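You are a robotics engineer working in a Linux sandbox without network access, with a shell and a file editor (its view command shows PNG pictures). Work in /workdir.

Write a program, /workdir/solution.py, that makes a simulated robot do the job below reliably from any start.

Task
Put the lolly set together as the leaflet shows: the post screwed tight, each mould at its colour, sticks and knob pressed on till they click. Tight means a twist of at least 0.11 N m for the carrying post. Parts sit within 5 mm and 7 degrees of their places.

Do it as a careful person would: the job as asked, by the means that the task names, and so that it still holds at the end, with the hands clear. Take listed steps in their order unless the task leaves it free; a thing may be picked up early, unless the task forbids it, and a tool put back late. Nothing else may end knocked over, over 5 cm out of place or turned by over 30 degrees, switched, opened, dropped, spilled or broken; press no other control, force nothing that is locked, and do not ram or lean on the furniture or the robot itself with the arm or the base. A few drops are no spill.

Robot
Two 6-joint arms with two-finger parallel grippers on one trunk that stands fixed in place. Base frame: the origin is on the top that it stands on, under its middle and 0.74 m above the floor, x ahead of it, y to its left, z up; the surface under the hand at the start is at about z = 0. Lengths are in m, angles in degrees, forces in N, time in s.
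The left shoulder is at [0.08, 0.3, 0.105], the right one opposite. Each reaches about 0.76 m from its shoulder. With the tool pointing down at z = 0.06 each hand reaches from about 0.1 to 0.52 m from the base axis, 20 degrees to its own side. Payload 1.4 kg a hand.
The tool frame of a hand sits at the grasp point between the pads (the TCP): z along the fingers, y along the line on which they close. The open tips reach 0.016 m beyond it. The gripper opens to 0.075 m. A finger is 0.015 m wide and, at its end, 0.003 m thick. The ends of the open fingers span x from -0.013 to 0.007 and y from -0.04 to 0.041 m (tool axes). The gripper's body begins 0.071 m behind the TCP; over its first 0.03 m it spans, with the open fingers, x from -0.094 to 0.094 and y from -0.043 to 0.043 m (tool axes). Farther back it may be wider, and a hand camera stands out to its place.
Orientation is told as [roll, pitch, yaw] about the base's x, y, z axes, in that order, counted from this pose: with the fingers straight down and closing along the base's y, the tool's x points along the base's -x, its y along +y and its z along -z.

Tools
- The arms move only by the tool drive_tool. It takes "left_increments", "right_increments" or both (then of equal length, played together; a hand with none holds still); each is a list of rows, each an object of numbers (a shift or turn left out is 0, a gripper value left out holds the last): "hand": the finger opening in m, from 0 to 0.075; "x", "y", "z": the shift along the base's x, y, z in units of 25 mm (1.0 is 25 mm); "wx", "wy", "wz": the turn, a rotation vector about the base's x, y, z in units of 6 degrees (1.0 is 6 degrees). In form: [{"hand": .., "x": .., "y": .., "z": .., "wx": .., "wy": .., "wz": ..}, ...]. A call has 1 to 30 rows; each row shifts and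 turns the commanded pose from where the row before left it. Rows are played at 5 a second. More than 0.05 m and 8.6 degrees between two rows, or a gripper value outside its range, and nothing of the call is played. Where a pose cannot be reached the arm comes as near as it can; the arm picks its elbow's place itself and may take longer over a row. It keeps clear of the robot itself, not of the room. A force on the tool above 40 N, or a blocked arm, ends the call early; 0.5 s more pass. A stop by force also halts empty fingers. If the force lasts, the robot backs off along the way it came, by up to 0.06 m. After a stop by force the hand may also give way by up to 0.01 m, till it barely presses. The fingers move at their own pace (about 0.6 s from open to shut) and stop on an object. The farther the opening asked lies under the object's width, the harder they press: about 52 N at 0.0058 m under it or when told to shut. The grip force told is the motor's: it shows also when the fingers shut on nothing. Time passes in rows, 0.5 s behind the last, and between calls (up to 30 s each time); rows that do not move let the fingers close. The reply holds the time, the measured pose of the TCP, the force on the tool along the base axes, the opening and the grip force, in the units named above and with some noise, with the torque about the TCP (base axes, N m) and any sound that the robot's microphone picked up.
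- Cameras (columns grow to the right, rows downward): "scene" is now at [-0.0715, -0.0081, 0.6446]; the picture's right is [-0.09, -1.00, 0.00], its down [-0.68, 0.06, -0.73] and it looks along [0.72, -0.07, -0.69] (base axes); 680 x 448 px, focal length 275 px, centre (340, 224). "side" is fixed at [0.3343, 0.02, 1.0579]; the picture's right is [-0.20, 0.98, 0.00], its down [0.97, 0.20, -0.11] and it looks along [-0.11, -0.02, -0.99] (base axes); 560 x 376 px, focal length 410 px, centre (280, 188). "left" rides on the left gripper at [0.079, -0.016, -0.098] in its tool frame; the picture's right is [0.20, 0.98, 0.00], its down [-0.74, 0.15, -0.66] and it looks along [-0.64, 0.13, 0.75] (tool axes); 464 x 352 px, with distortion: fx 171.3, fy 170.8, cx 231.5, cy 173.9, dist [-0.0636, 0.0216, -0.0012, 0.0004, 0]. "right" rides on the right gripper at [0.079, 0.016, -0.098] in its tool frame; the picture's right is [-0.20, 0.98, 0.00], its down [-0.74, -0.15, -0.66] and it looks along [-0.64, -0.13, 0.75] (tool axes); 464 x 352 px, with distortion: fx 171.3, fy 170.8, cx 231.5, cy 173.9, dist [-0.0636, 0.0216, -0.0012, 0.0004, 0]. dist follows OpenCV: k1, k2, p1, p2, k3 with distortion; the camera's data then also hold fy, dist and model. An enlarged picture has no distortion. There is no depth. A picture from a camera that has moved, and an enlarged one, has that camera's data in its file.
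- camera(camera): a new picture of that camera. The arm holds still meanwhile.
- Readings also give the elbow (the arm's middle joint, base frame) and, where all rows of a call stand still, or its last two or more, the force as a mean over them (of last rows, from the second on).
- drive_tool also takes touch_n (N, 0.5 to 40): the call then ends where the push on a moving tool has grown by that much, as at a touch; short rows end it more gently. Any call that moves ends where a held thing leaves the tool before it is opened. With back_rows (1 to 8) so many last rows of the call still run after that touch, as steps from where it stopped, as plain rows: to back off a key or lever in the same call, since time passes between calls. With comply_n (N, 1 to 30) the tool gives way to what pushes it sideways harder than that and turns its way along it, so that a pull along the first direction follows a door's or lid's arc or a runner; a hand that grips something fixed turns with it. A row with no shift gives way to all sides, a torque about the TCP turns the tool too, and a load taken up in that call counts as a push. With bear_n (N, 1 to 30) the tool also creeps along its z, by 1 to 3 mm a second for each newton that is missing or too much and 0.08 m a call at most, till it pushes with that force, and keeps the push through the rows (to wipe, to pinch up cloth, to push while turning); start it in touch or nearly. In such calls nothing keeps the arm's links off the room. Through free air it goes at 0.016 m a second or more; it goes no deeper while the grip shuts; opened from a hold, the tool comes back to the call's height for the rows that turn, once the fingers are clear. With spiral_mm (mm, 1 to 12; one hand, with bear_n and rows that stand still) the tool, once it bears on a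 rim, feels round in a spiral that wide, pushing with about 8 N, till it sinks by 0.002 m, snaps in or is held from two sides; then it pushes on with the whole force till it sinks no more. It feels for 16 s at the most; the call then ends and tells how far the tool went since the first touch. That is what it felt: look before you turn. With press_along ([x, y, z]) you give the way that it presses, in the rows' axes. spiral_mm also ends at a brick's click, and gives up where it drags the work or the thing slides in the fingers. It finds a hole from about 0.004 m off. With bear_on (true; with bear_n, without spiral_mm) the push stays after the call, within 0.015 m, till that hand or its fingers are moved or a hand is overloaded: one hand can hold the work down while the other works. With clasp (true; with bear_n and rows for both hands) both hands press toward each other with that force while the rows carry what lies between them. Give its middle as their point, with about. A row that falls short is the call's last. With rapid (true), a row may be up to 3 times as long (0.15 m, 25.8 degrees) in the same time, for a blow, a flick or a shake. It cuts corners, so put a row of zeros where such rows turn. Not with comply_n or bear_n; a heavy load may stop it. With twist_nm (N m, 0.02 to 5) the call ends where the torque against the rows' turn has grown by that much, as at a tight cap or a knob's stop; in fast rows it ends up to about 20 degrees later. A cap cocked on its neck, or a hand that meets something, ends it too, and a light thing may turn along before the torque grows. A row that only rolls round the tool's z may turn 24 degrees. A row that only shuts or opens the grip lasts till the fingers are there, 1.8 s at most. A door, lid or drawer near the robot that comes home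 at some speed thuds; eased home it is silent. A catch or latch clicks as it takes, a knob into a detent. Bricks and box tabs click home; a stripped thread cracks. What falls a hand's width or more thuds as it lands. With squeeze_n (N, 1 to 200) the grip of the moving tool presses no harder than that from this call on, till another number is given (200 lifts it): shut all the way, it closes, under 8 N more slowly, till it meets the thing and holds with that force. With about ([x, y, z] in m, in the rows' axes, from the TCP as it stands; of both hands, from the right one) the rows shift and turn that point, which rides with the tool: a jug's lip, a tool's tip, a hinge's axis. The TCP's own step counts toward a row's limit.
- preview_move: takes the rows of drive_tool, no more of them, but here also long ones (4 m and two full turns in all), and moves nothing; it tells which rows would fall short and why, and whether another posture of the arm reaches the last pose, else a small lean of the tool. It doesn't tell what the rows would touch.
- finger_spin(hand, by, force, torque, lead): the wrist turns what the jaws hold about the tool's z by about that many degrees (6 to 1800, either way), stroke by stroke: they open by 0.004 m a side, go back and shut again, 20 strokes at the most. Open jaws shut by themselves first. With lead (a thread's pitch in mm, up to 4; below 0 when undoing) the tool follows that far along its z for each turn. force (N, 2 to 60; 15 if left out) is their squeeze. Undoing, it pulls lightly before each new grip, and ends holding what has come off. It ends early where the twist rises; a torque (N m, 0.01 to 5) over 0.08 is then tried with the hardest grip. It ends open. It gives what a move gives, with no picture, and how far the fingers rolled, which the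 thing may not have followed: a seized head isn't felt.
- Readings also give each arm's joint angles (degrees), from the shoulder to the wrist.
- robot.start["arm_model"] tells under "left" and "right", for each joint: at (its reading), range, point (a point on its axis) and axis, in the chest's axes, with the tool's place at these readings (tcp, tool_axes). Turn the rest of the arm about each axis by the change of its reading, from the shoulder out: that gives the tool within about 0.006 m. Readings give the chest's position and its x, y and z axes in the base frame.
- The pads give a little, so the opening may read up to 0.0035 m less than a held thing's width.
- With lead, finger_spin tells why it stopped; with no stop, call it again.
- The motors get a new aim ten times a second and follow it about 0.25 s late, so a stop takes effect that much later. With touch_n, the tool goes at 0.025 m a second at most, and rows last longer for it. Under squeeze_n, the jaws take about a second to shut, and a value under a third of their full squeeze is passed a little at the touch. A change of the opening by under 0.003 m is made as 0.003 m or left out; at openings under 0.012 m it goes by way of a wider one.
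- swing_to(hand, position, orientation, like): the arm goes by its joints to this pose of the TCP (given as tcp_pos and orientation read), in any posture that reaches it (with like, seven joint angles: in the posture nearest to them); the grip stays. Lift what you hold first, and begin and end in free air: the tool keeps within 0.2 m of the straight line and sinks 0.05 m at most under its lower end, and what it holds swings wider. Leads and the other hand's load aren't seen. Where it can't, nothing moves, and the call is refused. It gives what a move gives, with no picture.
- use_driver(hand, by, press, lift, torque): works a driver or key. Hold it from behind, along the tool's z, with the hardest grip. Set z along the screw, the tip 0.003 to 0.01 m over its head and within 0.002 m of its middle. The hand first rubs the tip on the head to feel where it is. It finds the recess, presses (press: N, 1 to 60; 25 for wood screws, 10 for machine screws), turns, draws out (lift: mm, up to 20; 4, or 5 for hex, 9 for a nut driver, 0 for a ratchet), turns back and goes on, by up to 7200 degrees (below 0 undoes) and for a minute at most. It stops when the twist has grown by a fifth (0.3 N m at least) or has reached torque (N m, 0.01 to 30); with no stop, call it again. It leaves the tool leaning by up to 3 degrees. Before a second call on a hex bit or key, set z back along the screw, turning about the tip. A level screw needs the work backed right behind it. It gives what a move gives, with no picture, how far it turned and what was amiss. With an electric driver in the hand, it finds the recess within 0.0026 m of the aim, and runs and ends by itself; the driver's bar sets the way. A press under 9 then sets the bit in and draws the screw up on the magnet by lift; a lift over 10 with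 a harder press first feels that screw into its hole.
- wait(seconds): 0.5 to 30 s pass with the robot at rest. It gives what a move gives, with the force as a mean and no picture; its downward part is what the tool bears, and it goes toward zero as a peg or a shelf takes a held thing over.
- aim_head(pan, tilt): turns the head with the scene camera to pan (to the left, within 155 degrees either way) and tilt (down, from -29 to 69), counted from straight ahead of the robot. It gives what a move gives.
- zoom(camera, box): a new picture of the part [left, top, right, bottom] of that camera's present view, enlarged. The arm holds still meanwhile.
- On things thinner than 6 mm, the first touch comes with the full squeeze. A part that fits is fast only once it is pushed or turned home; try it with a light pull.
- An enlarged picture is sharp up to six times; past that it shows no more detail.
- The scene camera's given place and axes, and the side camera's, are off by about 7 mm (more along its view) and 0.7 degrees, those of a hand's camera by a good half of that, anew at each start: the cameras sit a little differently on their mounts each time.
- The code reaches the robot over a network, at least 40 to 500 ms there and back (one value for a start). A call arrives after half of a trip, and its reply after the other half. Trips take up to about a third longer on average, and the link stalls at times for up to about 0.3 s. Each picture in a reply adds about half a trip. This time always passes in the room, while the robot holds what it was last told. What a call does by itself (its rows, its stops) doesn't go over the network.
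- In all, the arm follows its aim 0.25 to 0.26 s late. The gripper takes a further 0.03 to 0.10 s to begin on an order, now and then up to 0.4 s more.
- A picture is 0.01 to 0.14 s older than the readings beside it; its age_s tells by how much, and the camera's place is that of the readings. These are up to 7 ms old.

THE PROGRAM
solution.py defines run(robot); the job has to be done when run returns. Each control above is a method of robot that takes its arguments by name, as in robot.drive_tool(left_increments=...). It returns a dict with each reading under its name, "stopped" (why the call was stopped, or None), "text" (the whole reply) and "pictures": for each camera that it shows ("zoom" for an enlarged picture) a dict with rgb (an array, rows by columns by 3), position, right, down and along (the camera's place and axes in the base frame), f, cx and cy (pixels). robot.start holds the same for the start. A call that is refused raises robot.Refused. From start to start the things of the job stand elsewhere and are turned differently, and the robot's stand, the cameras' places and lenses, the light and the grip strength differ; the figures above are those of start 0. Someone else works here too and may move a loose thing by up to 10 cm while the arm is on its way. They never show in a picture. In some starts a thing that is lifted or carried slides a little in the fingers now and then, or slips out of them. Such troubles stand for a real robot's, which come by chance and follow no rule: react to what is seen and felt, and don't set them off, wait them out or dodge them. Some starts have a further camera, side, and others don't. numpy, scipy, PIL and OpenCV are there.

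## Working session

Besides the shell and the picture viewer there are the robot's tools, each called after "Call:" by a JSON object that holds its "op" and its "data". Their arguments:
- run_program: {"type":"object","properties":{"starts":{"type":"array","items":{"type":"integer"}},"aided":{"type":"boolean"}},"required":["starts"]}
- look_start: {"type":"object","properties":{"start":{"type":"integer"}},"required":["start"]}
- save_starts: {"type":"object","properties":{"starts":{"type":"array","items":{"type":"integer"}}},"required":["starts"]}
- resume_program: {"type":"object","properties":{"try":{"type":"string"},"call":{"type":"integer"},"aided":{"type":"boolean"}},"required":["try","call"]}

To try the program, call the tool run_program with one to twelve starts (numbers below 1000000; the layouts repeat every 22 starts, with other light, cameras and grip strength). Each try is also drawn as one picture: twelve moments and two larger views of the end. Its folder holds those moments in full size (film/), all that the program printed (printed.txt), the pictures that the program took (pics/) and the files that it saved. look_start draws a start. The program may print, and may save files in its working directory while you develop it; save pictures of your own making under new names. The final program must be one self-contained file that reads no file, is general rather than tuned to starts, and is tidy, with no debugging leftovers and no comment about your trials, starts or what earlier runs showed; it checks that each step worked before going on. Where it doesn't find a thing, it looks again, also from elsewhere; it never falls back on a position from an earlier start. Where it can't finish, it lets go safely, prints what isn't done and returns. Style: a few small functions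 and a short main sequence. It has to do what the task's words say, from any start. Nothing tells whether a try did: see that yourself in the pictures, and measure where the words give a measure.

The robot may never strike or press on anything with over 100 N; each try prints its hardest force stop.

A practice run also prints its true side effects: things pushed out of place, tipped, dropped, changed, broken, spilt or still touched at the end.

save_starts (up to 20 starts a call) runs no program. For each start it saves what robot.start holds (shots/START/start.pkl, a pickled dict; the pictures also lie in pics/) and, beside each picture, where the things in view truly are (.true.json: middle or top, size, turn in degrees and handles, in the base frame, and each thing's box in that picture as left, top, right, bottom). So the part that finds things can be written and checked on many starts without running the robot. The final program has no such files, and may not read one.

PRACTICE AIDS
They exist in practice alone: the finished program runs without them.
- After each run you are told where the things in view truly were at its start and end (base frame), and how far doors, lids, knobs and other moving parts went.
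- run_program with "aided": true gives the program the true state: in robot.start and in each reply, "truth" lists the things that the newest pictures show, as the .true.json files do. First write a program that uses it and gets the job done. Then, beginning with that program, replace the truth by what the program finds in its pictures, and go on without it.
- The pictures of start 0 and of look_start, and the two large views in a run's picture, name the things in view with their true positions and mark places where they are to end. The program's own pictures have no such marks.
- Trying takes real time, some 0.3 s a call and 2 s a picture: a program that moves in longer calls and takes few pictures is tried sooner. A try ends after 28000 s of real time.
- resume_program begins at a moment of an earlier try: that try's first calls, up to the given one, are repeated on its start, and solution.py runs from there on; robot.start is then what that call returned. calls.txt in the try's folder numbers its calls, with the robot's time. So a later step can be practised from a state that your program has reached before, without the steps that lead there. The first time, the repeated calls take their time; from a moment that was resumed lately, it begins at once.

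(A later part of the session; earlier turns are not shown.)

```bash
cd /workdir && ls && cat build.sh && wc -l src/*.py && cat src/expkit.py && cat src/main.py
```

```text
__pycache__
bias1.py
bias2.py
build.sh
calib.py
calib2.py
calib3.py
calib4.py
counter.py
dbg.py
dev.py
dims.py
ed.py
edge.py
edge2.py
fl.py
fl2.py
fstat.py
heldset.py
ins1.py
knob1.py
knob2.py
lay.py
lg.sh
mock.py
mould1.py
mould2.py
mould3.py
mould4.py
mould5.py
p26.py
p27.py
p28.py
p29.py
p30.py
pics
pk.py
pl1.py
pl2.py
replay.py
rk.py
rk2.py
runs
sc.py
sc2.py
sc3.py
sheet.py
shots
solution.py
src
src_v020
src_v025
start0
sv0.py
sv1.py
sv2.py
sv3.py
sv4.py
tile.py
#!/bin/bash
# usage: build.sh exp6  -> library + dev kit + experiment
cd /workdir; cat src/kin.py src/fit.py src/things.py src/arm.py src/room.py src/grips.py src/cell.py src/survey.py src/calibrate.py src/plan.py src/skills.py $(for f in "$@"; do echo src/$f.py; done) > solution.py; python -m py_compile solution.py
   191 src/arm.py
    85 src/calibrate.py
   107 src/cell.py
    38 src/devkit.py
    38 src/exp1.py
    33 src/exp10.py
    49 src/exp11.py
    25 src/exp12.py
    21 src/exp13.py
    36 src/exp2.py
    34 src/exp3.py
    12 src/exp4.py
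    14 src/exp5.py
    29 src/exp6.py
    27 src/exp7.py
    39 src/exp8.py
    15 src/exp9.py
    38 src/expbase.py
    64 src/expkit.py
   239 src/fit.py
    86 src/grips.py
   140 src/kin.py
   124 src/main.py
   281 src/plan.py
   114 src/room.py
   280 src/skills.py
   296 src/survey.py
    58 src/things.py
  2513 total
import traceback
_fit_thing=fit_thing;LAST=[]
def fit_thing(cell,view,name,at,slack,search=0.008,pivot=None):
    f=_fit_thing(cell,view,name,at,slack,search,pivot);LAST.append((view,name,at,slack,search,pivot,f,list(view.blockers)));return f
def report(tag,rec,keep=False):
    view,name,at,slack,search,pivot,f,bl=rec;view.blockers=bl;shape=SHAPES[name];c=pose(shape.centre);tr=TRUTH.get(name)
    n=save(tag+' '+name,overlay(view,[(shape,at,(255,0,0)),(shape,f.at,(0,0,255))],2 if view.size[0]<500 else 1))
    log('fit',tag,name,'pic',n,'share %.2f n %d/%d'%(f.share,f.count,f.shown),'moved',D(at@c,f.at@c),'vs truth',D(tr@c,f.at@c) if tr is not None else '')
    if keep or f.share<.7: pickle.dump(dict(rgb=view.rgb.astype('f2'),f=view.f,middle=view.middle,frame=view.frame,tag=name,guess=at,at=f.at,truth=tr,slack=slack,pivot=pivot,search=search,
        blockers=[([k for k,v in globals().items() if v is b[0]][0],)+b[1:] for b in bl]),open('v%03d.pkl'%n,'wb'))
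_first_good=first_good
def first_good(fits):
    LAST.clear();f=_first_good(fits);report('hand%d'%len(LAST),next(r for r in LAST if r[6] is f));return f
_still=still_there
def still_there(cell,view,name):
    ok=_still(cell,view,name);f=LAST[-1][6]
    if not ok or f.share<.65: report('still=%s'%ok,LAST[-1])
    return ok
_locate=locate
def locate(cell,camera,wide,name):
    LAST.clear();t=time.time();f=_locate(cell,camera,wide,name)
    if f is None: log('LOCATE failed',name,len(LAST),P(TRUTH[name]) if name in TRUTH else '');save('lost '+name,overlay(wide,[]))
    else: report('locate%s %.1fs'%(''if f.sure() else '?',time.time()-t),next(r for r in LAST if r[6] is f))
    return f
def show(x):
    if isinstance(x,Option): return '%s tilt%.0f w%.0f cost%.1f'%(x.arm.side,tilt_of(x.hold@DOWN),x.grip.width*1000,x.cost)
    if isinstance(x,Arm): return x.side+':'+str(x.holds)
    if isinstance(x,np.ndarray) and x.shape==(4,4): return P(x)
    if isinstance(x,(Cell,dict)): return ''
    if isinstance(x,(list,tuple)): return '['+' '.join(show(v) for v in x[:3])+']'
    if isinstance(x,float): return '%.4f'%x
    return str(x)[:40]
def traced(fn):
    def g(*a,**k):
        log('>',fn.__name__.upper(),*[show(x) for x in a]);t=time.time()
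        try: r=fn(*a,**k)
        except Trouble as e:
            if not hasattr(e,'seen'): e.seen=1;log('TROUBLE in',fn.__name__,e)
            raise
        if r is not None: log('<',fn.__name__,show(r),'%.1fs'%(time.time()-t))
        return r
    return g
for _n in 'take let_go lower sink set_down press_home insert screw_tight stroke_range fasten carry_stand free_hand get_bearings fetch deliver best_station best_detour look_around calibrate longest_stroke lay_aside carry_along lift_out'.split(): globals()[_n]=traced(globals()[_n])
_follow=Arm.follow
def follow(s,tools,**k):
    _follow(s,tools,**k);log('  slid',s.side[0],'z%.0f'%(tools[-1][2,3]*1000),D(tools[-1],s.tool()),st(s),'push %.0f'%s.push)
Arm.follow=follow
_route=Room.route
def route(s,*a):
    t=time.time();w=_route(s,*a);log('  route',s.arm.side[0],len(w),'%.1fs'%(time.time()-t),w[-1].round());return w
Room.route=route
_gb=get_bearings;LIMIT=[9];SURVEY_ONLY=False
def get_bearings(cell):
    LIMIT[0]-=1
    if LIMIT[0]<0: raise KeyboardInterrupt
    if SURVEY_ONLY: survey(cell);raise KeyboardInterrupt
    _gb(cell);log('seated',len(cell.seated),'fast',len(cell.fast),'errors',*[a.errors for a in cell.arms if LIMIT[0]==8])
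_run=run
def run(robot):
    t=time.time()
    try: _run(Spy(robot))
    except KeyboardInterrupt: print('too many troubles')
    except Exception: log(traceback.format_exc());print('CRASH',traceback.format_exc()[-300:])
    log('END real %.0fs'%(time.time()-t))

# ---------------------------------------------------------------- the job


def rise(cell):
    """Bring the hands up from their start and out of the scene camera's view."""
    for arm in cell.arms:
        arm.slide(pose(arm.tool()[:3, 3] + (-0.02, 0, 0.08)) @ turn("y", -25) @ DOWN, pace=0.012)
        arm.swing(arm.need(shift(0.3, arm.base[1, 3], 0.28) @ turn("y", -35) @ DOWN))
        arm.swing(arm.park)


def free_hand(cell, arm):
    """After a mishap: keep a loose part that is still well held, let go of anything else, and rise clear."""
    if np.abs(arm.aim - arm.park).max() <= 3 and not arm.holds:
        return
    arm.play([arm.joints()] * 3, push=0)
    name = arm.holds
    if name:
        cell.things[name] = arm.tool() @ arm.held
        if arm.clicked or cell.at_seat(name):
            cell.note_seated(name, arm.clicked)
        if name in cell.seated or abs(arm.width() - arm.span) > 0.005:
            arm.holds = None
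            cell.doubt(name)
    if not arm.holds:
        arm.grip(max(arm.width(), arm.span) + PLAY * (arm.reply[arm.side + "_grasp_force"] > 3))
    tool = arm.tool()
    for height in (0.075, 0.05, 0.025):
        if all(arm.solve(raised(tool, height * k), 0) is not None for k in (0.5, 1)):
            return arm.slide(raised(tool, height), shake=0.5)


def get_bearings(cell):
    """Find all things anew, measure the arms if that is still to do, and see which parts are in their seats."""
    for arm in cell.arms:
        free_hand(cell, arm)
    survey(cell)
    for arm in cell.arms:
        if not arm.calibrated:
            calibrate(cell, arm)
    if not any(arm.holds for arm in cell.arms):
        for name, found in list(cell.doubts.items()):
            cell.things[name] = look_around(cell, name, found)
            del cell.doubts[name]
    cell.seated = [name for name in ORDER if not cell.holder(name) and cell.at_seat(name)]
    cell.fast = {name for name in cell.seated if name in cell.fast or not kind_of(name).push}


def fetch(cell, name):
    """Bring the stand to where this step's parts go on best, and pick the part up."""
    step = next(step for step in STEPS if name in step)
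    goal = best_station(cell, [other for other in step if other not in cell.seated]) if "knob" in cell.fast else None
    if goal is not None:
        carry_stand(cell, goal)
    choices = options(cell, name, cell.things[name], cell.things)
    option = to_seat(cell, name, choices, cell.things) or best_detour(cell, name, choices).option
    take(cell, name, option)
    lift_out(cell, option.arm)


def deliver(cell, arm):
    name, kind = arm.holds, kind_of(arm.holds)
    if not follow_stand(cell):
        raise Trouble("the stand has moved")
    if turn_for(cell, arm, seat_of(name, cell.things), pressing(kind, held_option(arm).grip)):
        insert(cell, arm)
    else:
        set_down(cell, arm)


def put_on(cell, name):
    """Get a part fast in its seat, from wherever it is."""
    for _ in range(12):
        if name in cell.fast:
            return
        holder = next((arm for arm in cell.arms if arm.holds), None)
        if holder and not sight_held(cell, holder):
            lay_aside(cell, holder)
        elif holder:
            deliver(cell, holder) if holder.holds == name else set_down(cell, holder)
        elif cell.doubts:
            raise Trouble("the %s has still to be found" % next(iter(cell.doubts)))
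        elif name in cell.seated:
            fasten(cell, name)
        else:
            fetch(cell, name)
    raise Trouble("the %s does not get home" % name)


def assemble(cell):
    """Work through the leaflet, looking at everything anew at the start, after each mishap and at the end."""
    for _ in range(20):
        try:
            get_bearings(cell)
            if cell.fast == set(ORDER):
                return
            for name in ORDER:
                put_on(cell, name)
        except Trouble as trouble:
            print("Looking again, because", trouble)
            cell.mishaps += 1


def stand_down(cell):
    """Put down what is still held and bring the hands clear."""
    for arm in cell.arms:
        try:
            free_hand(cell, arm)
            if arm.holds:
                lay_aside(cell, arm)
            park(cell, arm)
        except Trouble as trouble:
            print("The %s arm stays where it is, because %s" % (arm.side, trouble))


def run(robot):
    cell = Cell(robot)
    rise(cell)
    cell.head = Head(robot)
    assemble(cell)
    stand_down(cell)
    missing = [name for name in ORDER if name not in cell.fast]
    print("Not done: " + ", ".join(missing) if missing else "The lolly set is put together.")
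```

```bash
cd /workdir && cat src/devkit.py
```

```text
# ---- dev only
import pickle,time,builtins,os
np.set_printoptions(precision=2,suppress=True,linewidth=220)
_LOG=open('log.txt','w');_T={'t':0,'n':0,'pics':0}
def log(*a): _LOG.write('%6.1f #%d '%(_T['t'],_T['n'])+' '.join(str(x) for x in a)+'\n');_LOG.flush()
def P(t): return '(%.1f %.1f %.1f y%.1f t%.1f)'%(*t[:3,3]*1000,yaw_of(t),tilt_of(t))
def D(a,b): d=step_between(a,b);return '[%.1f %.1f %.1f | %.1f %.1f %.1f]'%(*d[:3]*1000,*np.degrees(d[3:]))
TRUTH={}
def true_name(n): return {'lolly stand':'stand','carrying post':'post','ball knob':'knob','tall drainer':'tall rack','low drainer':'low rack'}.get(n,n.replace(' lolly',''))
def true_pose(t):
    n=true_name(t['name']);c=pose(t['centre'])@turn('z',t['yaw'])
    if 'stick' in n: return c@turn('x',t['tilt'] if t['tilt']>45 else 0)@shift(z=.0085)
    if n=='knob': return c@shift(z=-.0225)
    return c@shift(z=-t['size'][2]/2)
def note_truth(r):
    for t in r.get('truth') or []:
        if true_name(t['name']) in SHAPES: TRUTH[true_name(t['name'])]=true_pose(t);TRUTH['raw '+true_name(t['name'])]=t
class Spy:
    def __init__(s,robot): s.robot,s.start,s.Refused=robot,robot.start,robot.Refused;note_truth(robot.start)
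    def __getattr__(s,k):
        def call(**kw):
            r=getattr(s.robot,k)(**kw);_T['n']+=1;_T['t']=r.get('time',_T['t']);note_truth(r)
            extra={a:b for a,b in r.items() if not a.startswith(('left_','right_','chest','head','left joints','right joints','taken','stop')) and 'times;' not in a and a not in('text','time','pictures','truth','stopped')}
            if k!='preview_move' and (r.get('stopped') or extra): log('  REPLY',k,r.get('stopped'),extra)
            return r
        return call
def overlay(view,items,k=1):
    im=np.ascontiguousarray(np.clip(view.rgb,0,255).astype('u1')[:,:,::-1])
    if k>1: im=cv2.resize(im,None,fx=k,fy=k,interpolation=cv2.INTER_CUBIC)
    for shape,at,col in items:
        for p in visible_edges(view,shape,at)[2]: cv2.circle(im,tuple(np.round(((p+.5)*k-.5)*16).astype(int)),10,col,-1,cv2.LINE_AA,4)
    return im
def save(tag,im):
    _T['pics']+=1;cv2.imwrite('d%03d_%s.jpg'%(_T['pics'],tag.replace(' ','_')),im,[1,88]);return _T['pics']
def tool_at(p,yaw=0,tilt=0): return pose(p)@turn('z',yaw)@turn('y',-tilt)@DOWN
def st(a): r=a.reply;return 'F%s M%s dq%s w%.1f'%(np.array(r.get(a.side+'_mean force',r[a.side+'_wrist_force'])),np.array(r[a.side+'_moment']),inverse(a.base,a.order)-a.joints(),a.width()*1000)
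def raw(n): t=TRUTH['raw '+n];return t['centre'],t['yaw'],t['tilt']
```

```bash
cd /workdir && ./build.sh main devkit expkit && cat src/kin.py src/arm.py src/room.py src/things.py src/grips.py src/cell.py
```

```text
import collections
import functools
import itertools

import cv2
import numpy as np
from scipy.optimize import least_squares
from scipy.sparse import coo_matrix
from scipy.sparse.csgraph import dijkstra
from scipy.spatial import ConvexHull, cKDTree
from scipy.spatial.distance import cdist
from scipy.spatial.transform import Rotation

# ---------------------------------------------------------------- geometry

UP = np.array([0.0, 0.0, 1.0])


def unit(v):
    v = np.asarray(v, float)
    return v / np.maximum(np.linalg.norm(v, axis=-1, keepdims=True), 1e-12)


def rot(vector):
    """Rotation matrix of a rotation vector in radians."""
    return cv2.Rodrigues(np.asarray(vector, float))[0]


def rotvec(t):
    return Rotation.from_matrix(t[:3, :3]).as_rotvec()


def pose(position=(0, 0, 0), rotation=None):
    t = np.eye(4)
    t[:3, 3] = position
    if rotation is not None:
        t[:3, :3] = rotation[:3, :3]
    return t


def shift(x=0.0, y=0.0, z=0.0):
    return pose((x, y, z))


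def raised(t, height):
    return shift(z=height) @ t


def turn(axis, degrees):
    i = "xyz".index(axis)
    j, k = (i + 1) % 3, (i + 2) % 3
    t, a = np.eye(4), np.radians(degrees)
    t[j, j] = t[k, k] = np.cos(a)
    t[k, j], t[j, k] = np.sin(a), -np.sin(a)
    return t


def inv(t):
    return pose(-t[:3, :3].T @ t[:3, 3], t[:3, :3].T)


def apply(t, points):
    return np.asarray(points, float) @ t[:3, :3].T + t[:3, 3]


def step_between(a, b):
    """Shift (m) and turn (rad), along the base's axes, that take pose a to pose b."""
    return np.r_[b[:3, 3] - a[:3, 3], rotvec(b[:3, :3] @ a[:3, :3].T)]


def stepped(a, step):
    return pose(a[:3, 3] + step[:3], rot(step[3:]) @ a[:3, :3])


def yaw_of(t):
    return np.degrees(np.arctan2(t[1, 0], t[0, 0]))


def tilt_of(t):
    return np.degrees(np.arccos(np.clip(t[2, 2], -1, 1)))


def flat(t):
    """The pose on the table, upright, that is nearest to t."""
    return shift(*t[:2, 3]) @ turn("z", yaw_of(t))


def wrap(degrees, period=360):
    return (degrees + period / 2) % period - period / 2


DOWN = turn("y", 180)

# ---------------------------------------------------------------- arm model

UPPER_ARM, FOREARM, WRIST_DROP = 0.264, (0.245, 0.06), 0.074
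SHOULDER = shift(0.02, 0, 0.105)
FLANGE = shift(-0.044, 0, -0.1663) @ DOWN
JOINT_RANGE = np.array([[-148, 148], [-88, 118], [24, 175], [-88, 88], [-88, 88], [-118, 118]], float)


def link_frames(base, q):
    """Frames of shoulder, elbow, wrist, wrist centre and tool at the joint angles q (degrees)."""
    shoulder = base @ turn("z", q[0]) @ SHOULDER @ turn("y", q[1])
    elbow = shoulder @ shift(z=UPPER_ARM) @ turn("y", q[2] - 90)
    wrist = elbow @ shift(FOREARM[0], 0, FOREARM[1]) @ turn("y", q[3] - 90)
    centre = wrist @ shift(z=-WRIST_DROP) @ turn("x", -q[4])
    return shoulder, elbow, wrist, centre, centre @ turn("z", -q[5]) @ FLANGE


def forward(base, q):
    return link_frames(base, q)[-1]


def inverse(base, tool):
    """Joint angles for a pose of the tool; None where it lies beyond the arm's length."""
    centre = inv(base) @ tool @ inv(FLANGE)
    yaw = np.degrees(np.arctan2(centre[1, 3], centre[0, 3]))
    m = inv(SHOULDER) @ turn("z", -yaw) @ centre
    pitch = np.arctan2(m[0, 2], m[2, 2])
    x, z = m[0, 3] + WRIST_DROP * np.sin(pitch), m[2, 3] + WRIST_DROP * np.cos(pitch)
    fore = np.hypot(*FOREARM)
    c = (x * x + z * z - UPPER_ARM ** 2 - fore ** 2) / (2 * UPPER_ARM * fore)
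    if abs(c) >= 1:
        return None
    bend = np.arccos(c)
    lean = np.arctan2(x, z) - np.arctan2(fore * np.sin(bend), UPPER_ARM + fore * c)
    elbow = bend + np.arctan2(FOREARM[1], FOREARM[0])
    angles = [lean, elbow, pitch + np.pi - lean - elbow, np.arcsin(m[1, 2]), -np.arctan2(m[1, 0], m[1, 1])]
    return np.r_[yaw, wrap(np.degrees(angles))]


def margin(q):
    """Degrees that the joints keep from their ends."""
    return -90.0 if q is None else np.minimum(q - JOINT_RANGE[:, 0], JOINT_RANGE[:, 1] - q).min()


def read_pose(reply, side):
    r = Rotation.from_euler("xyz", reply[side + "_orientation"], degrees=True).as_matrix()
    return pose(reply[side + "_tcp_pos"], r @ DOWN[:3, :3])

# ---------------------------------------------------------------- an arm, its camera and its errors

PARK = np.array([12, -35, 100, 48, 0, 0], float)
GIVE = np.array([0.74, 0.74, 0.74, 5.9, 6.4, 6.2])  # degrees that each joint yields to a newton metre
SHAKE = np.array([1.0, 1.2, -1.2, 1.2, 1.0, 1.0])
# What the readings leave out, give or take: the joints' offsets and their flex under gravity, shift and turn of the
# hand's camera, shift and lean of the arm's foot (mm and degrees).
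ERRORS = np.r_[0, 0, 0, 0, 0, 0, 0.04, 0.03, 0.3, -1.0, 0, 0, 0, 0, 0, 0, 0, 0, -1.5, 0, -0.6]
ERROR_SPREAD = np.r_[1, 1, 1, 4, 3, 3, 0.04, 0.06, 0.15, 0.3, 4, 4, 6, 0.4, 0.4, 0.4, 12, 10, 4, 0.3, 0.4]


class Trouble(Exception):
    """A step did not work out."""


def camera_frame(picture):
    return pose(picture["position"], np.array([picture["right"], picture["down"], picture["along"]]).T)


def bent(q, errors):
    """By how many degrees the joints truly differ from their readings q."""
    lean = np.radians(q[1:4].sum() - 180)
    pitch = -1.37 * np.sin(lean)
    elbow = 4.57 * np.cos(np.radians(q[1] + q[2] - 103.8)) + pitch
    shoulder = 7.43 * np.sin(np.radians(q[1])) + elbow
    side = 0.5 * np.cos(lean) * np.sin(np.radians(q[4]))
    return errors[:6] + np.r_[0, errors[6:10] * (shoulder, elbow, pitch, side), 0]


def most_push(tool):
    """The hardest downward push (N) that the soft wrist gives with the tool in this attitude."""
    return min(34.0, 18 / GIVE[3] / (np.hypot(*tool[:2, :3] @ (0.044, 0, 0.24)) + 0.001))


def zoom_box(picture, frame, points, border=0.15):
    """The part of a camera's picture that shows the points."""
    size = np.array(picture["rgb"].shape[1::-1])
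    p = apply(inv(frame), points)
    p = p[:, :2] / np.maximum(p[:, 2:], 0.02)
    p *= 1 - 0.05 * ("dist" in picture) * np.minimum((p ** 2).sum(1, keepdims=True), 2)
    p = p * picture["f"] + (picture["cx"], picture["cy"])
    half = size / 2 * np.clip((1 + 2 * border) * (np.ptp(p, axis=0) / size).max(), 1 / 6, 1)
    middle = np.clip((p.min(0) + p.max(0)) / 2, half, size - half)
    return [int(round(v)) for v in np.r_[middle - half, middle + half]]


class Arm:
    """One arm. Its poses are true ones: the errors of its readings are taken off."""

    def __init__(self, robot, side):
        self.robot, self.side = robot, side
        self.base = shift(0.06, 0.3 if side == "left" else -0.3)
        self.reply, self.lens, self.push = robot.start, robot.start["pictures"][side], 0.0
        self.take_stock()
        self.mount = inv(self.order) @ camera_frame(self.lens)
        self.set_errors(ERRORS)
        self.white, self.calibrated, self.clicked, self.other = 1.0, False, False, None
        self.holds, self.held, self.span = None, None, 0.0
        self.park = PARK * (1 if side == "left" else -1, 1, 1, 1, 1, 1)

    def joints(self):
        return inverse(self.base, read_pose(self.reply, self.side))

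    def width(self):
        return self.reply[self.side + "_width"]

    def set_errors(self, errors):
        self.errors = errors
        self.camera = self.mount @ pose(errors[10:13] / 1000, rot(np.radians(errors[13:16])))
        self.foot = self.base @ pose(errors[16:19] / 1000, rot(np.radians([errors[19], errors[20], 0])))

    def frames(self, q=None):
        q = self.joints() if q is None else q
        return link_frames(self.foot, q + bent(q, self.errors))

    def tool(self, q=None):
        return self.frames(q)[-1]

    def eye(self, q=None):
        return self.tool(q) @ self.camera

    def solve(self, tool, least=2.0):
        """The readings at which the tool is truly at this pose; None where it cannot get."""
        true = inverse(self.foot, tool)
        if margin(true) < least:
            return None
        q = true - bent(true - bent(true, self.errors), self.errors)
        return q if margin(q) >= least else None

    def need(self, tool):
        q = self.solve(tool, 0.0)
        if q is None:
            raise Trouble("a pose is out of the %s arm's reach" % self.side)
        return q

    def levers(self, q):
        """How far the tool sinks, in metres a radian, as each joint turns."""
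        return (forward(self.base, q)[2, 3] - np.array([forward(self.base, q + e)[2, 3] for e in np.eye(6) * 0.1])) / np.radians(0.1)

    def leaning(self, q, push):
        """The pose to order for the soft joints to stay at q while the tool pushes straight down with so many newtons."""
        return forward(self.base, q + push * self.levers(q) * GIVE if push else q)

    def take_stock(self):
        self.aim = self.joints()
        self.order = self.leaning(self.aim, self.push)

    def drive(self, rows, **options):
        try:
            self.reply = self.robot.drive_tool(**{self.side + "_increments": rows}, **options)
        except self.robot.Refused as refusal:
            self.push = 0.0
            self.take_stock()
            raise Trouble("the %s arm refused a move: %s" % (self.side, refusal))
        self.clicked |= any(word in self.reply.get("heard", "") for word in ("click", "snap"))
        if self.reply["stopped"]:
            self.push = 0.0
            self.take_stock()
            raise Trouble("the %s arm was held up: %s" % (self.side, self.reply["stopped"]))

    def play(self, postures, push=None):
        """Run through joint postures, one a row, while the downward push changes to a new value, or through several."""
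        rows, stages = [], np.r_[self.push, self.push if push is None else push]
        pushes = np.interp(np.linspace(0, len(stages) - 1, len(postures) + 1)[1:], range(len(stages)), stages)
        for self.aim, self.push in zip(postures, pushes):
            step = step_between(self.order, self.leaning(self.aim, self.push))
            parts = int(max(np.linalg.norm(step[:3]) / 0.045, np.linalg.norm(step[3:]) / 0.14)) + 1
            values = np.r_[step[:3] / 0.025, np.degrees(step[3:]) / 6] / parts
            rows += [dict(zip(("x", "y", "z", "wx", "wy", "wz"), values.tolist()))] * parts
            self.order = stepped(self.order, step)
        for first in range(0, len(rows), 30):
            self.drive(rows[first:first + 30])

    def swing(self, goal):
        """Go by the joints to a posture, starting and ending gently."""
        start = self.aim
        far = np.linalg.norm(self.tool(goal)[:3, 3] - self.tool(start)[:3, 3])
        rows = int(max(np.abs(goal - start).max() / 4, far / 0.02)) + 2
        self.play([start + (goal - start) * (1 - np.cos(np.pi * k / rows)) / 2 for k in range(1, rows + 1)])

    def follow(self, tools, pace=0.005, shake=0.0, push=None):
        """Go straight from pose to pose, so many metres a row. Shaking frees the joints from their friction."""
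        line = []
        for start, end in zip([self.tool(self.aim)] + tools, tools):
            step = step_between(start, end)
            rows = int(max(np.linalg.norm(step[:3]), 0.15 * np.linalg.norm(step[3:])) / pace) + 1
            line += [self.need(stepped(start, step * k / rows)) for k in range(1, rows + 1)]
        sizes = np.r_[np.ones(len(line)), np.linspace(0.9, 0.3, 6), 0] * shake if shake else np.zeros(len(line))
        self.play([line[min(k, len(line) - 1)] + SHAKE * size * (-1) ** k for k, size in enumerate(sizes)], push)

    def slide(self, tool, **manner):
        self.follow([tool], **manner)

    def press(self, tool, force):
        """Push straight down at a pose, and ease off in the same call, before the strained arm counts as blocked."""
        q = self.need(tool)
        self.play([q + SHAKE * 0.5 * (-1) ** k for k in range(19)] + [q], [0.7 * force, force, force, 0.7 * force, 7])

    def above(self, tool):
        return self.tool()[2, 3] - tool[2, 3]

    def miss(self, tool):
        step = step_between(self.tool(), tool)
        return np.linalg.norm(step[:3]) + 0.05 * np.linalg.norm(step[3:])

    def settle(self, tool, within=0.0012):
        """Come to rest at a pose in free air, as closely as the joints' friction lets the arm."""
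        goal = self.need(tool)
        for _ in range(4):
            self.play([goal + SHAKE * size * (-1) ** k for k, size in enumerate(np.r_[np.linspace(1, 0.2, 10), 0])])
            self.take_stock()
            if self.miss(tool) < within:
                return
        if self.miss(tool) > 0.012:
            raise Trouble("the %s arm does not get where it should" % self.side)

    def grip(self, opening):
        opening = float(np.clip(opening, 0, 0.075))
        if abs(opening - self.width()) > 0.003:
            self.drive([{"hand": opening}] + [{}] * 2)

    def snap(self, points, border=0.15):
        """An enlarged picture of the points, and the joint readings at which it was taken."""
        box_ = zoom_box(self.lens, self.eye(), points, border)
        picture = self.robot.zoom(camera=self.side, box=box_)["pictures"]["zoom"]
        return picture, inverse(self.base, camera_frame(picture) @ inv(self.mount))

    def look(self, points, border=0.15):
        picture, q = self.snap(points, border)
        return View(picture, self.eye(q), self.white)

# ---------------------------------------------------------------- keeping clear of things

FINGER = Shape([[box((-9, 7), (0, 2.5), (16,)), box((-22, 7), (0, 5), (0,))],
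                [box((-22, 7), (0, 5), (0,)), box((-42, 8), (0, 14), (-24,)), box((-62, 9), (0, 20), (-40,)),
                 box((-62, 10), (0, 26), (-68,))],
                [box((-62,), (0, 14), (-40, -68)), box((-97,), (0, 14), (-53, -68))]], spacing=4)
PALM = Shape([[box((-97, 10), (-43, 43), (-66, -96))], [box((-94, -70), (-25, 25), (-96, -108))],
              [ring(29, -96, 12) - (44, 0, 0), ring(29, -170, 12) - (44, 0, 0)]], spacing=9)
CAMERA = Shape([[box((68, 108), (-3, 35), (-93, -133))], [box((-15,), (-6, 6), (-108, -122)), box((80,), (8, 22), (-106, -120))]],
               spacing=7)
FOOT = Shape([[ring(55, 0, 16), ring(55, 145, 16)], [box((-36, 36), (-100, 100), (0, 6))]], spacing=7)
POLE = Shape([[ring(58, 0, 16), ring(58, 30, 16), ring(45, 500, 16)]], spacing=12)
LEAFLET = Shape([[box((505, 515), (-400, 400), (0, 330))]], spacing=12)
LINK = Shape([[ring(50 * np.cos(a), 50 * np.sin(a), 10) for a in np.linspace(-1.3, 1.3, 5)]], spacing=12)
MIRROR = np.diag([1.0, -1.0, 1.0, 1.0])


def hand_parts(side, opening):
    """The gripper as shapes with their places in the tool's frame."""
    jaw = shift(y=opening / 2)
    return [(FINGER, jaw), (FINGER, MIRROR @ jaw), (PALM, np.eye(4)), (CAMERA, MIRROR if side == "left" else np.eye(4))]


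def hand_points(side, opening):
    return np.vstack([apply(at, shape.skin) for shape, at in hand_parts(side, opening)])


def bones(arm, q=None):
    """Points along the middle of upper arm, forearm and wrist."""
    shoulder, elbow, wrist, centre, _ = (f[:3, 3] for f in arm.frames(q))
    k = np.linspace(0, 1, 12)[:, None]
< truncated lines 364-407 >
... q)
        to_itself = cdist(points[::7], links[:19]).min() - 0.035
        return min(self.gap(points, most), self.gap(links[6:], most + 0.045, first=1) - 0.045, to_itself)

    def passable(self, a, b, carried, ends, wanted):
        """Whether the way by the joints from a to b keeps the wanted gap, or nearly that of the end it is close to."""
        count = int(np.abs(b - a).max() / 1.5) + 2
        for k in np.random.default_rng(0).permutation(count):
            q = a + (b - a) * k / (count - 1)
            least = min([wanted] + [gap - 0.002 + 0.0007 * np.abs(q - end).max() for end, gap in ends])
            if self.clearance(q, carried, wanted) < least:
                return False
        return True

    def route(self, goal, carried, wanted):
        """Postures that lead from the present one to the goal, by way of others tried at random."""
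        arm, random = self.arm, np.random.default_rng(0)
        ends = [(q, self.clearance(q, carried, wanted)) for q in (arm.aim, goal)]
        if self.passable(arm.aim, goal, carried, ends, wanted):
            return [goal]
        trees = [[[arm.aim]], [[goal]]]
        for attempt in range(600):
            a, b = (tree[random.integers(len(tree))][-1] for tree in trees)
            wide = min(1.0, 0.3 + attempt / 40)
            step = wide * random.normal((0, 0, 0.09, 0, 0, 0), (0.06, 0.06, 0.04, 0.3, 0.3, 0.3))
            via = arm.solve(stepped(arm.tool(a + (b - a) * random.choice([0, 0.5, 1])), step))
            if via is None or self.clearance(via, carried, wanted) < wanted:
                continue
            ways = [next((way + [via] for way in sorted(tree, key=lambda way: np.abs(way[-1] - via).max() + 30 * len(way))[:4]
                          if self.passable(way[-1], via, carried, ends, wanted)), None) for tree in trees]
            if ways[0] and ways[1]:
                return ways[0][1:] + ways[1][-2::-1]
            for tree, way in zip(trees, ways):
                tree += [way] if way else []
        raise Trouble("there is no free way for the %s arm" % arm.side)

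    def travel(self, goal, carried, wanted=0.02):
        for q in self.route(goal, carried, wanted):
            self.arm.swing(q)

# ---------------------------------------------------------------- the things of the job (mm) and the robot's body

COLUMN, ROW, DECK, POCKET_FLOOR, STUD_TOP = 72, 40, 34, 6, 46
POCKETS = {"red": (-COLUMN, ROW), "orange": (0, ROW), "yellow": (COLUMN, ROW),
           "green": (-COLUMN, -ROW), "blue": (0, -ROW), "purple": (COLUMN, -ROW)}
STAND = Shape([[box((-110, 110), (-70, 70), (0, DECK))]],
              [oblong(220, 140, DECK)] + [oblong(43, 24.7, DECK, at=p)[::-1] for p in POCKETS.values()]
              + [oblong(36, 8, DECK + 0.2, at=(x, y * 61 / ROW))[::-1] for x, y in POCKETS.values()],
              spacing=4, silhouette=False)
MOULD = Shape([[oblong(39.5, 19.2, 0, 4.6), oblong(46.5, 26.9, 88, 7.2)]], [oblong(42.4, 22.7, 88, 6)[::-1]], spacing=2)
STICK = Shape([[oblong(23.6, 11.9, 1, 2.6), oblong(23.6, 11.9, 33.7, 2.6), oblong(17.2, 8.8, 39, 2.5)],
               [oblong(53, 34, 0, 9), oblong(53, 34, 3, 9)],
               [oblong(41, 21.5, 1, 6), oblong(41, 21.5, -4, 6), oblong(37, 18, -6.5, 5)],
               [oblong(11, 3.2, 0, 1), oblong(11, 3.2, -51.8, 1), oblong(6.2, 3.2, -56, 1)]], spacing=1.5)
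POST = Shape([[ring(7.8, 0), ring(7.8, 95)], [ring(12.75, 94.4, 8), ring(12.75, 124.6, 8)],
              [ring(4.8, 124), ring(4.8, 134.4), ring(3.4, 135.8)]], spacing=2)
KNOB = Shape([[ring(17 * np.cos(a), 28 + 17 * np.sin(a), 20) for a in np.linspace(-1.4, 1.4, 11)],
              [ring(11.2, 0, 20), ring(11.2, 13.5, 20)]], spacing=1.5)
MOULD_SLOTS = [(x, y, 5) for x in (-74, 0, 74) for y in (-40, 40)]
STICK_SLOTS = [(x, y, 64) for x in (-74, 0, 74) for y in (-85, -5)]
LOW_RACK = Shape([[box((-110, 110), (-70, 70), (0, 14))]],
                 [oblong(220, 140, 14)] + [oblong(44.5, 25.5, 14, at=p)[::-1] for p in MOULD_SLOTS],
                 spacing=4, silhouette=False)
TALL_RACK = Shape([[box((-110, 110), (-115, 25), (0, 64))], [box((-110, 110), (24, 115), (0, 34))]],
                  [oblong(220, 140, 64, at=(0, -45)), oblong(220, 90, 34, at=(0, 70))]
                  + [oblong(42, 22.5, 64, at=p)[::-1] for p in STICK_SLOTS], spacing=4, silhouette=False)
COUNTER = Shape([[box((50, 620), (-70, -12), (0, 180))], [box((50, 620), (-70, -50), (180, 450))]], spacing=6, silhouette=False)

# Hue, half the width of its band, and least saturation.
HUES = {"red": (1, 13, 0.4), "orange": (25, 11, 0.5), "yellow": (45, 12, 0.5), "green": (127, 30, 0.38),
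        "teal": (182, 20, 0.4), "blue": (217, 16, 0.42), "purple": (270, 28, 0.3)}


def likeness(rgb, colour):
    """How much each pixel of a white-balanced picture looks like the colour, from 0 to 1."""
    hue, saturation, value = cv2.split(cv2.cvtColor(rgb, cv2.COLOR_RGB2HSV))
    if colour == "white":
        low = rgb.min(2)
        return np.clip(low / np.percentile(low, 98), 0, 1) ** 2
    middle, width, least = HUES[colour]
    return (np.clip(2.5 - 2 * np.abs(wrap(hue - middle)) / width, 0, 1)
            * np.clip(0.5 + (saturation - least) / 0.2, 0, 1) * np.clip((value - 12) / 15, 0, 1))


def white_of(rgb):
    """The colour cast of a picture, from the brightest pixels that are not clipped."""
    pixels = rgb.reshape(-1, 3).astype(np.float32)
    pixels = pixels[pixels.max(1) < 250]
    white = pixels[pixels.min(1) >= np.percentile(pixels.min(1), 94)].mean(0)
    return white / white.mean()


SHAPES = {"stand": STAND, "post": POST, "knob": KNOB, "low rack": LOW_RACK, "tall rack": TALL_RACK, "counter": COUNTER}
COLOURS = {"stand": "white", "post": "teal", "knob": None, "low rack": None, "tall rack": None, "counter": None}
for _colour in POCKETS:
    SHAPES[_colour + " mould"], SHAPES[_colour + " stick"] = MOULD, STICK
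    COLOURS[_colour + " mould"] = COLOURS[_colour + " stick"] = _colour

# ---------------------------------------------------------------- how the parts are held and where they belong

PLAY = 0.016  # how much wider than a part the fingers stand when they come and go


class Grip:
    """A way to hold a part: the tool's poses in the part's frame that its symmetry makes alike."""

    def __init__(self, tool, copies, width, cost):
        self.tools = [turn("z", 360 * k / copies) @ tool for k in range(copies)]
        self.width, self.cost = width, cost


def grips_across(shape, copies, height, yaw, width, flattest=0):
    """The grips across a width of a part, at a height, for all tilts of the tool from the flattest on that clear it."""
    for tilt, back in itertools.product(range(-110, 111, 5), (0, 9)):
        tool = shift(z=height / 1000) @ turn("z", yaw) @ turn("y", -tilt) @ DOWN @ shift(x=0.002, z=-back / 1000)
        if (abs(tilt) >= flattest and (tilt % 10 == 0 or 0 < tilt < 90)
                and shape.distance(apply(tool, hand_points("left", width / 1000 + 0.006)[::3])).min() > 0.002):
            yield Grip(tool, copies, width / 1000, abs(tilt - 20) / 30 + back / 4 + (yaw != 90) / 2)


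def flange_grips():
    """Grips on a stick's flange and plug from their rim, to get it out of a corner."""
    for angle in range(-80, 91, 10):
        tools = [shift(z=-0.00175) @ turn("z", angle) @ turn("x", 90) @ turn("z", roll) @ shift(x=0.001, z=-back / 1000)
                 for roll in (0, 180) for back in range(22, 36)]
        for alike in (tools[:14], tools[14:]):
            tool = next(tool for tool in alike if STICK.distance(apply(tool, hand_points("left", 0.014))).min() > 0.0015)
            yield Grip(tool, 2, 0.0095, 9)


class Kind:
    """A kind of part (mm). It is lifted by so much to come free; entry is how far above its seat it meets its host, loose
    how high it may stand once it is in, and push the most that fastening it takes (N). It comes in the slots of a rack, and
    lies on the table turned about x and y."""

    def __init__(self, shape, copies, across, lift, entry, loose, push, rack, slots, lying):
        self.shape, self.copies, self.push = shape, copies, push
        self.lift, self.entry, self.loose = lift / 1000, entry / 1000, loose / 1000
        self.rack, self.slots = rack, [pose(np.array(slot) / 1000) for slot in slots]
        turns = [turn("x", x) @ turn("y", y) for x, y in lying]
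        self.rests = [raised(t, -apply(t, shape.corners)[:, 2].min()) for t in turns]
        self.grips = sorted((grip for way in across for grip in grips_across(shape, copies, *way)), key=lambda grip: grip.cost)

    def lift_at(self, at):
        return self.lift if tilt_of(at) < 30 else 0.04


KINDS = {
    "post": Kind(POST, copies=8, across=[(109, 22.5, 24)], lift=50, entry=12, loose=9, push=9,
                 rack="tall rack", slots=[(45, 78, 4)], lying=[(92.5, 0)]),
    "knob": Kind(KNOB, copies=16, across=[(28, 90, 34)], lift=35, entry=11, loose=8, push=26,
                 rack="tall rack", slots=[(-45, 78, 34)], lying=[(0, 0), (78, 0)]),
    "mould": Kind(MOULD, copies=2, across=[(78, 90, 46), (78, 0, 26.8), (45, 90, 43, 70)], lift=50, entry=28, loose=4, push=0,
                  rack="low rack", slots=MOULD_SLOTS,
                  lying=[(0, 0), (87.8, 0), (0, 87.6), (180, 0)]),
    "stick": Kind(STICK, copies=2, across=[(26, 90, 23.6), (26, 0, 11.9), (16, 90, 23.6, 70), (-40, 90, 11, 70)],
                  lift=72, entry=56, loose=45, push=16, rack="tall rack", slots=STICK_SLOTS,
                  lying=[(108, 0), (74.5, 0), (0, 115), (0, 68)])}
KINDS["stick"].grips += flange_grips()
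# Each part's host and its seat there.
SEATS = {"post": ("stand", shift(z=DECK / 1000)), "knob": ("post", shift(z=0.1246))}
for _colour, _pocket in POCKETS.items():
    SEATS[_colour + " mould"] = ("stand", shift(_pocket[0] / 1000, _pocket[1] / 1000, POCKET_FLOOR / 1000))
    SEATS[_colour + " stick"] = (_colour + " mould", shift(z=0.088))
# The leaflet's steps.
STEPS = [["post"], ["knob"]] + [[colour + kind for colour in row] for row in (("yellow", "orange", "red"), ("purple", "blue", "green"))
                                for kind in (" mould", " stick")]
ORDER = sum(STEPS, [])
RACKS = ["low rack", "tall rack"]


def kind_of(name):
    return KINDS[name.split()[-1]]


def seat_of(name, things):
    host, seat = SEATS[name]
    return things[host] @ seat


def seat_on_stand(name):
    host, seat = SEATS[name]
    return seat if host == "stand" else seat_on_stand(host) @ seat

# ---------------------------------------------------------------- what the robot knows


class Cell:
    """The robot, where the things are believed to be, which parts are in their seats, and which have been made fast.

    doubts holds the things that are still to be found for sure, each with its best fit so far."""

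    def __init__(self, robot):
        self.things, self.seated, self.fast, self.head = {}, [], set(), None
        self.doubts = dict.fromkeys(RACKS + ORDER)
        self.tries, self.mishaps, self.random = collections.Counter(), 0, np.random.default_rng(0)
        self.arms = [Arm(robot, "left"), Arm(robot, "right")]
        self.arms[0].other, self.arms[1].other = self.arms[::-1]

    def room(self, arm, *without):
        return Room(arm, self.things, without + (arm.holds,))

    def holder(self, name):
        return next((arm for arm in self.arms if arm.holds == name), None)

    def with_stand_at(self, at):
        """The things' places if the stand is at a pose, with the parts on it squarely in their seats."""
        things = {**self.things, "stand": at}
        for name in self.seated:
            things[name] = at @ seat_on_stand(name)
            if name not in self.fast:
                things[name][2, 3] = self.things[name][2, 3]
        if "post" in self.seated:
            things["post"] = things["post"] @ turn("z", yaw_of(self.things["post"]) - yaw_of(self.things["stand"]))
        return things

    def place(self, name, at):
        self.things = self.with_stand_at(at) if name == "stand" else {**self.things, name: at}

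    def bodies(self, name, at):
        """What else there is, as shapes with their places, if a thing is at a pose."""
        things = self.with_stand_at(at) if name == "stand" else dict(self.things)
        things.update({arm.holds: arm.tool() @ arm.held for arm in self.arms if arm.holds})
        return ([(SHAPES[other], place) for other, place in things.items() if other != name]
                + [body for arm in self.arms for body in arm_bodies(arm, arm.joints())])

    def slots(self, name):
        """The free slots of a part's rack."""
        kind = kind_of(name)
        slots = [self.things[kind.rack] @ slot for slot in kind.slots if kind.rack in self.things]
        return [slot for slot in slots
                if all(apart(slot, at, kind.shape) > 0.03 for other, at in self.things.items() if other != name and other in SEATS)]

    def lift_of(self, name):
        """How far a part has to rise to come free."""
        at = self.things[name]
        return kind_of(name).lift_at(at) - ((at - seat_of(name, self.things))[2, 3] if name in self.seated else 0)

    def note_seated(self, name, fast):
        self.seated += [name] * (name not in self.seated)
        if fast and name not in self.fast:
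            self.fast.add(name)
            self.mishaps = 0

    def whim(self):
        """A random cost that grows with each further mishap on one part, so that other ways get tried."""
        return self.random.uniform(0, max(0, self.mishaps - 1))

    def doubt(self, name):
        if name in SEATS:
            self.doubts[name] = None

    def note_found(self, name, found):
        self.doubts[name] = found
        if found:
            self.things[name] = found.at
            if found.sure():
                del self.doubts[name]

    def at_seat(self, name):
        """Whether a part stands in its seat, fast or not."""
        if name in self.doubts:
            return False
        kind, off = kind_of(name), inv(seat_of(name, self.things)) @ self.things[name]
        if name in self.fast:
            return np.linalg.norm(off[:3, 3]) < 0.015
        return (np.hypot(*off[:2, 3]) < 0.007 and -0.006 < off[2, 3] < kind.loose and tilt_of(off) < 8
                and (kind.copies > 2 or abs(wrap(yaw_of(off), 180)) < 10))


def travel(cell, arm, q):
    """Bring the arm, with what it holds, to a posture, once the other is out of the way."""
    if np.abs(arm.other.aim - arm.other.park).max() > 3:
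        travel_alone(cell, arm.other, arm.other.park)
    travel_alone(cell, arm, q)


def carried(arm):
    """Points on the hand and on what it holds, in the tool's frame."""
    points = hand_points(arm.side, arm.width())
    return np.vstack([points, apply(arm.held, SHAPES[arm.holds].skin)]) if arm.holds else points


def travel_alone(cell, arm, q):
    cell.room(arm).travel(q, carried(arm))


def park(cell, arm):
    if np.abs(arm.aim - arm.park).max() > 3:
        travel_alone(cell, arm, arm.park)
```

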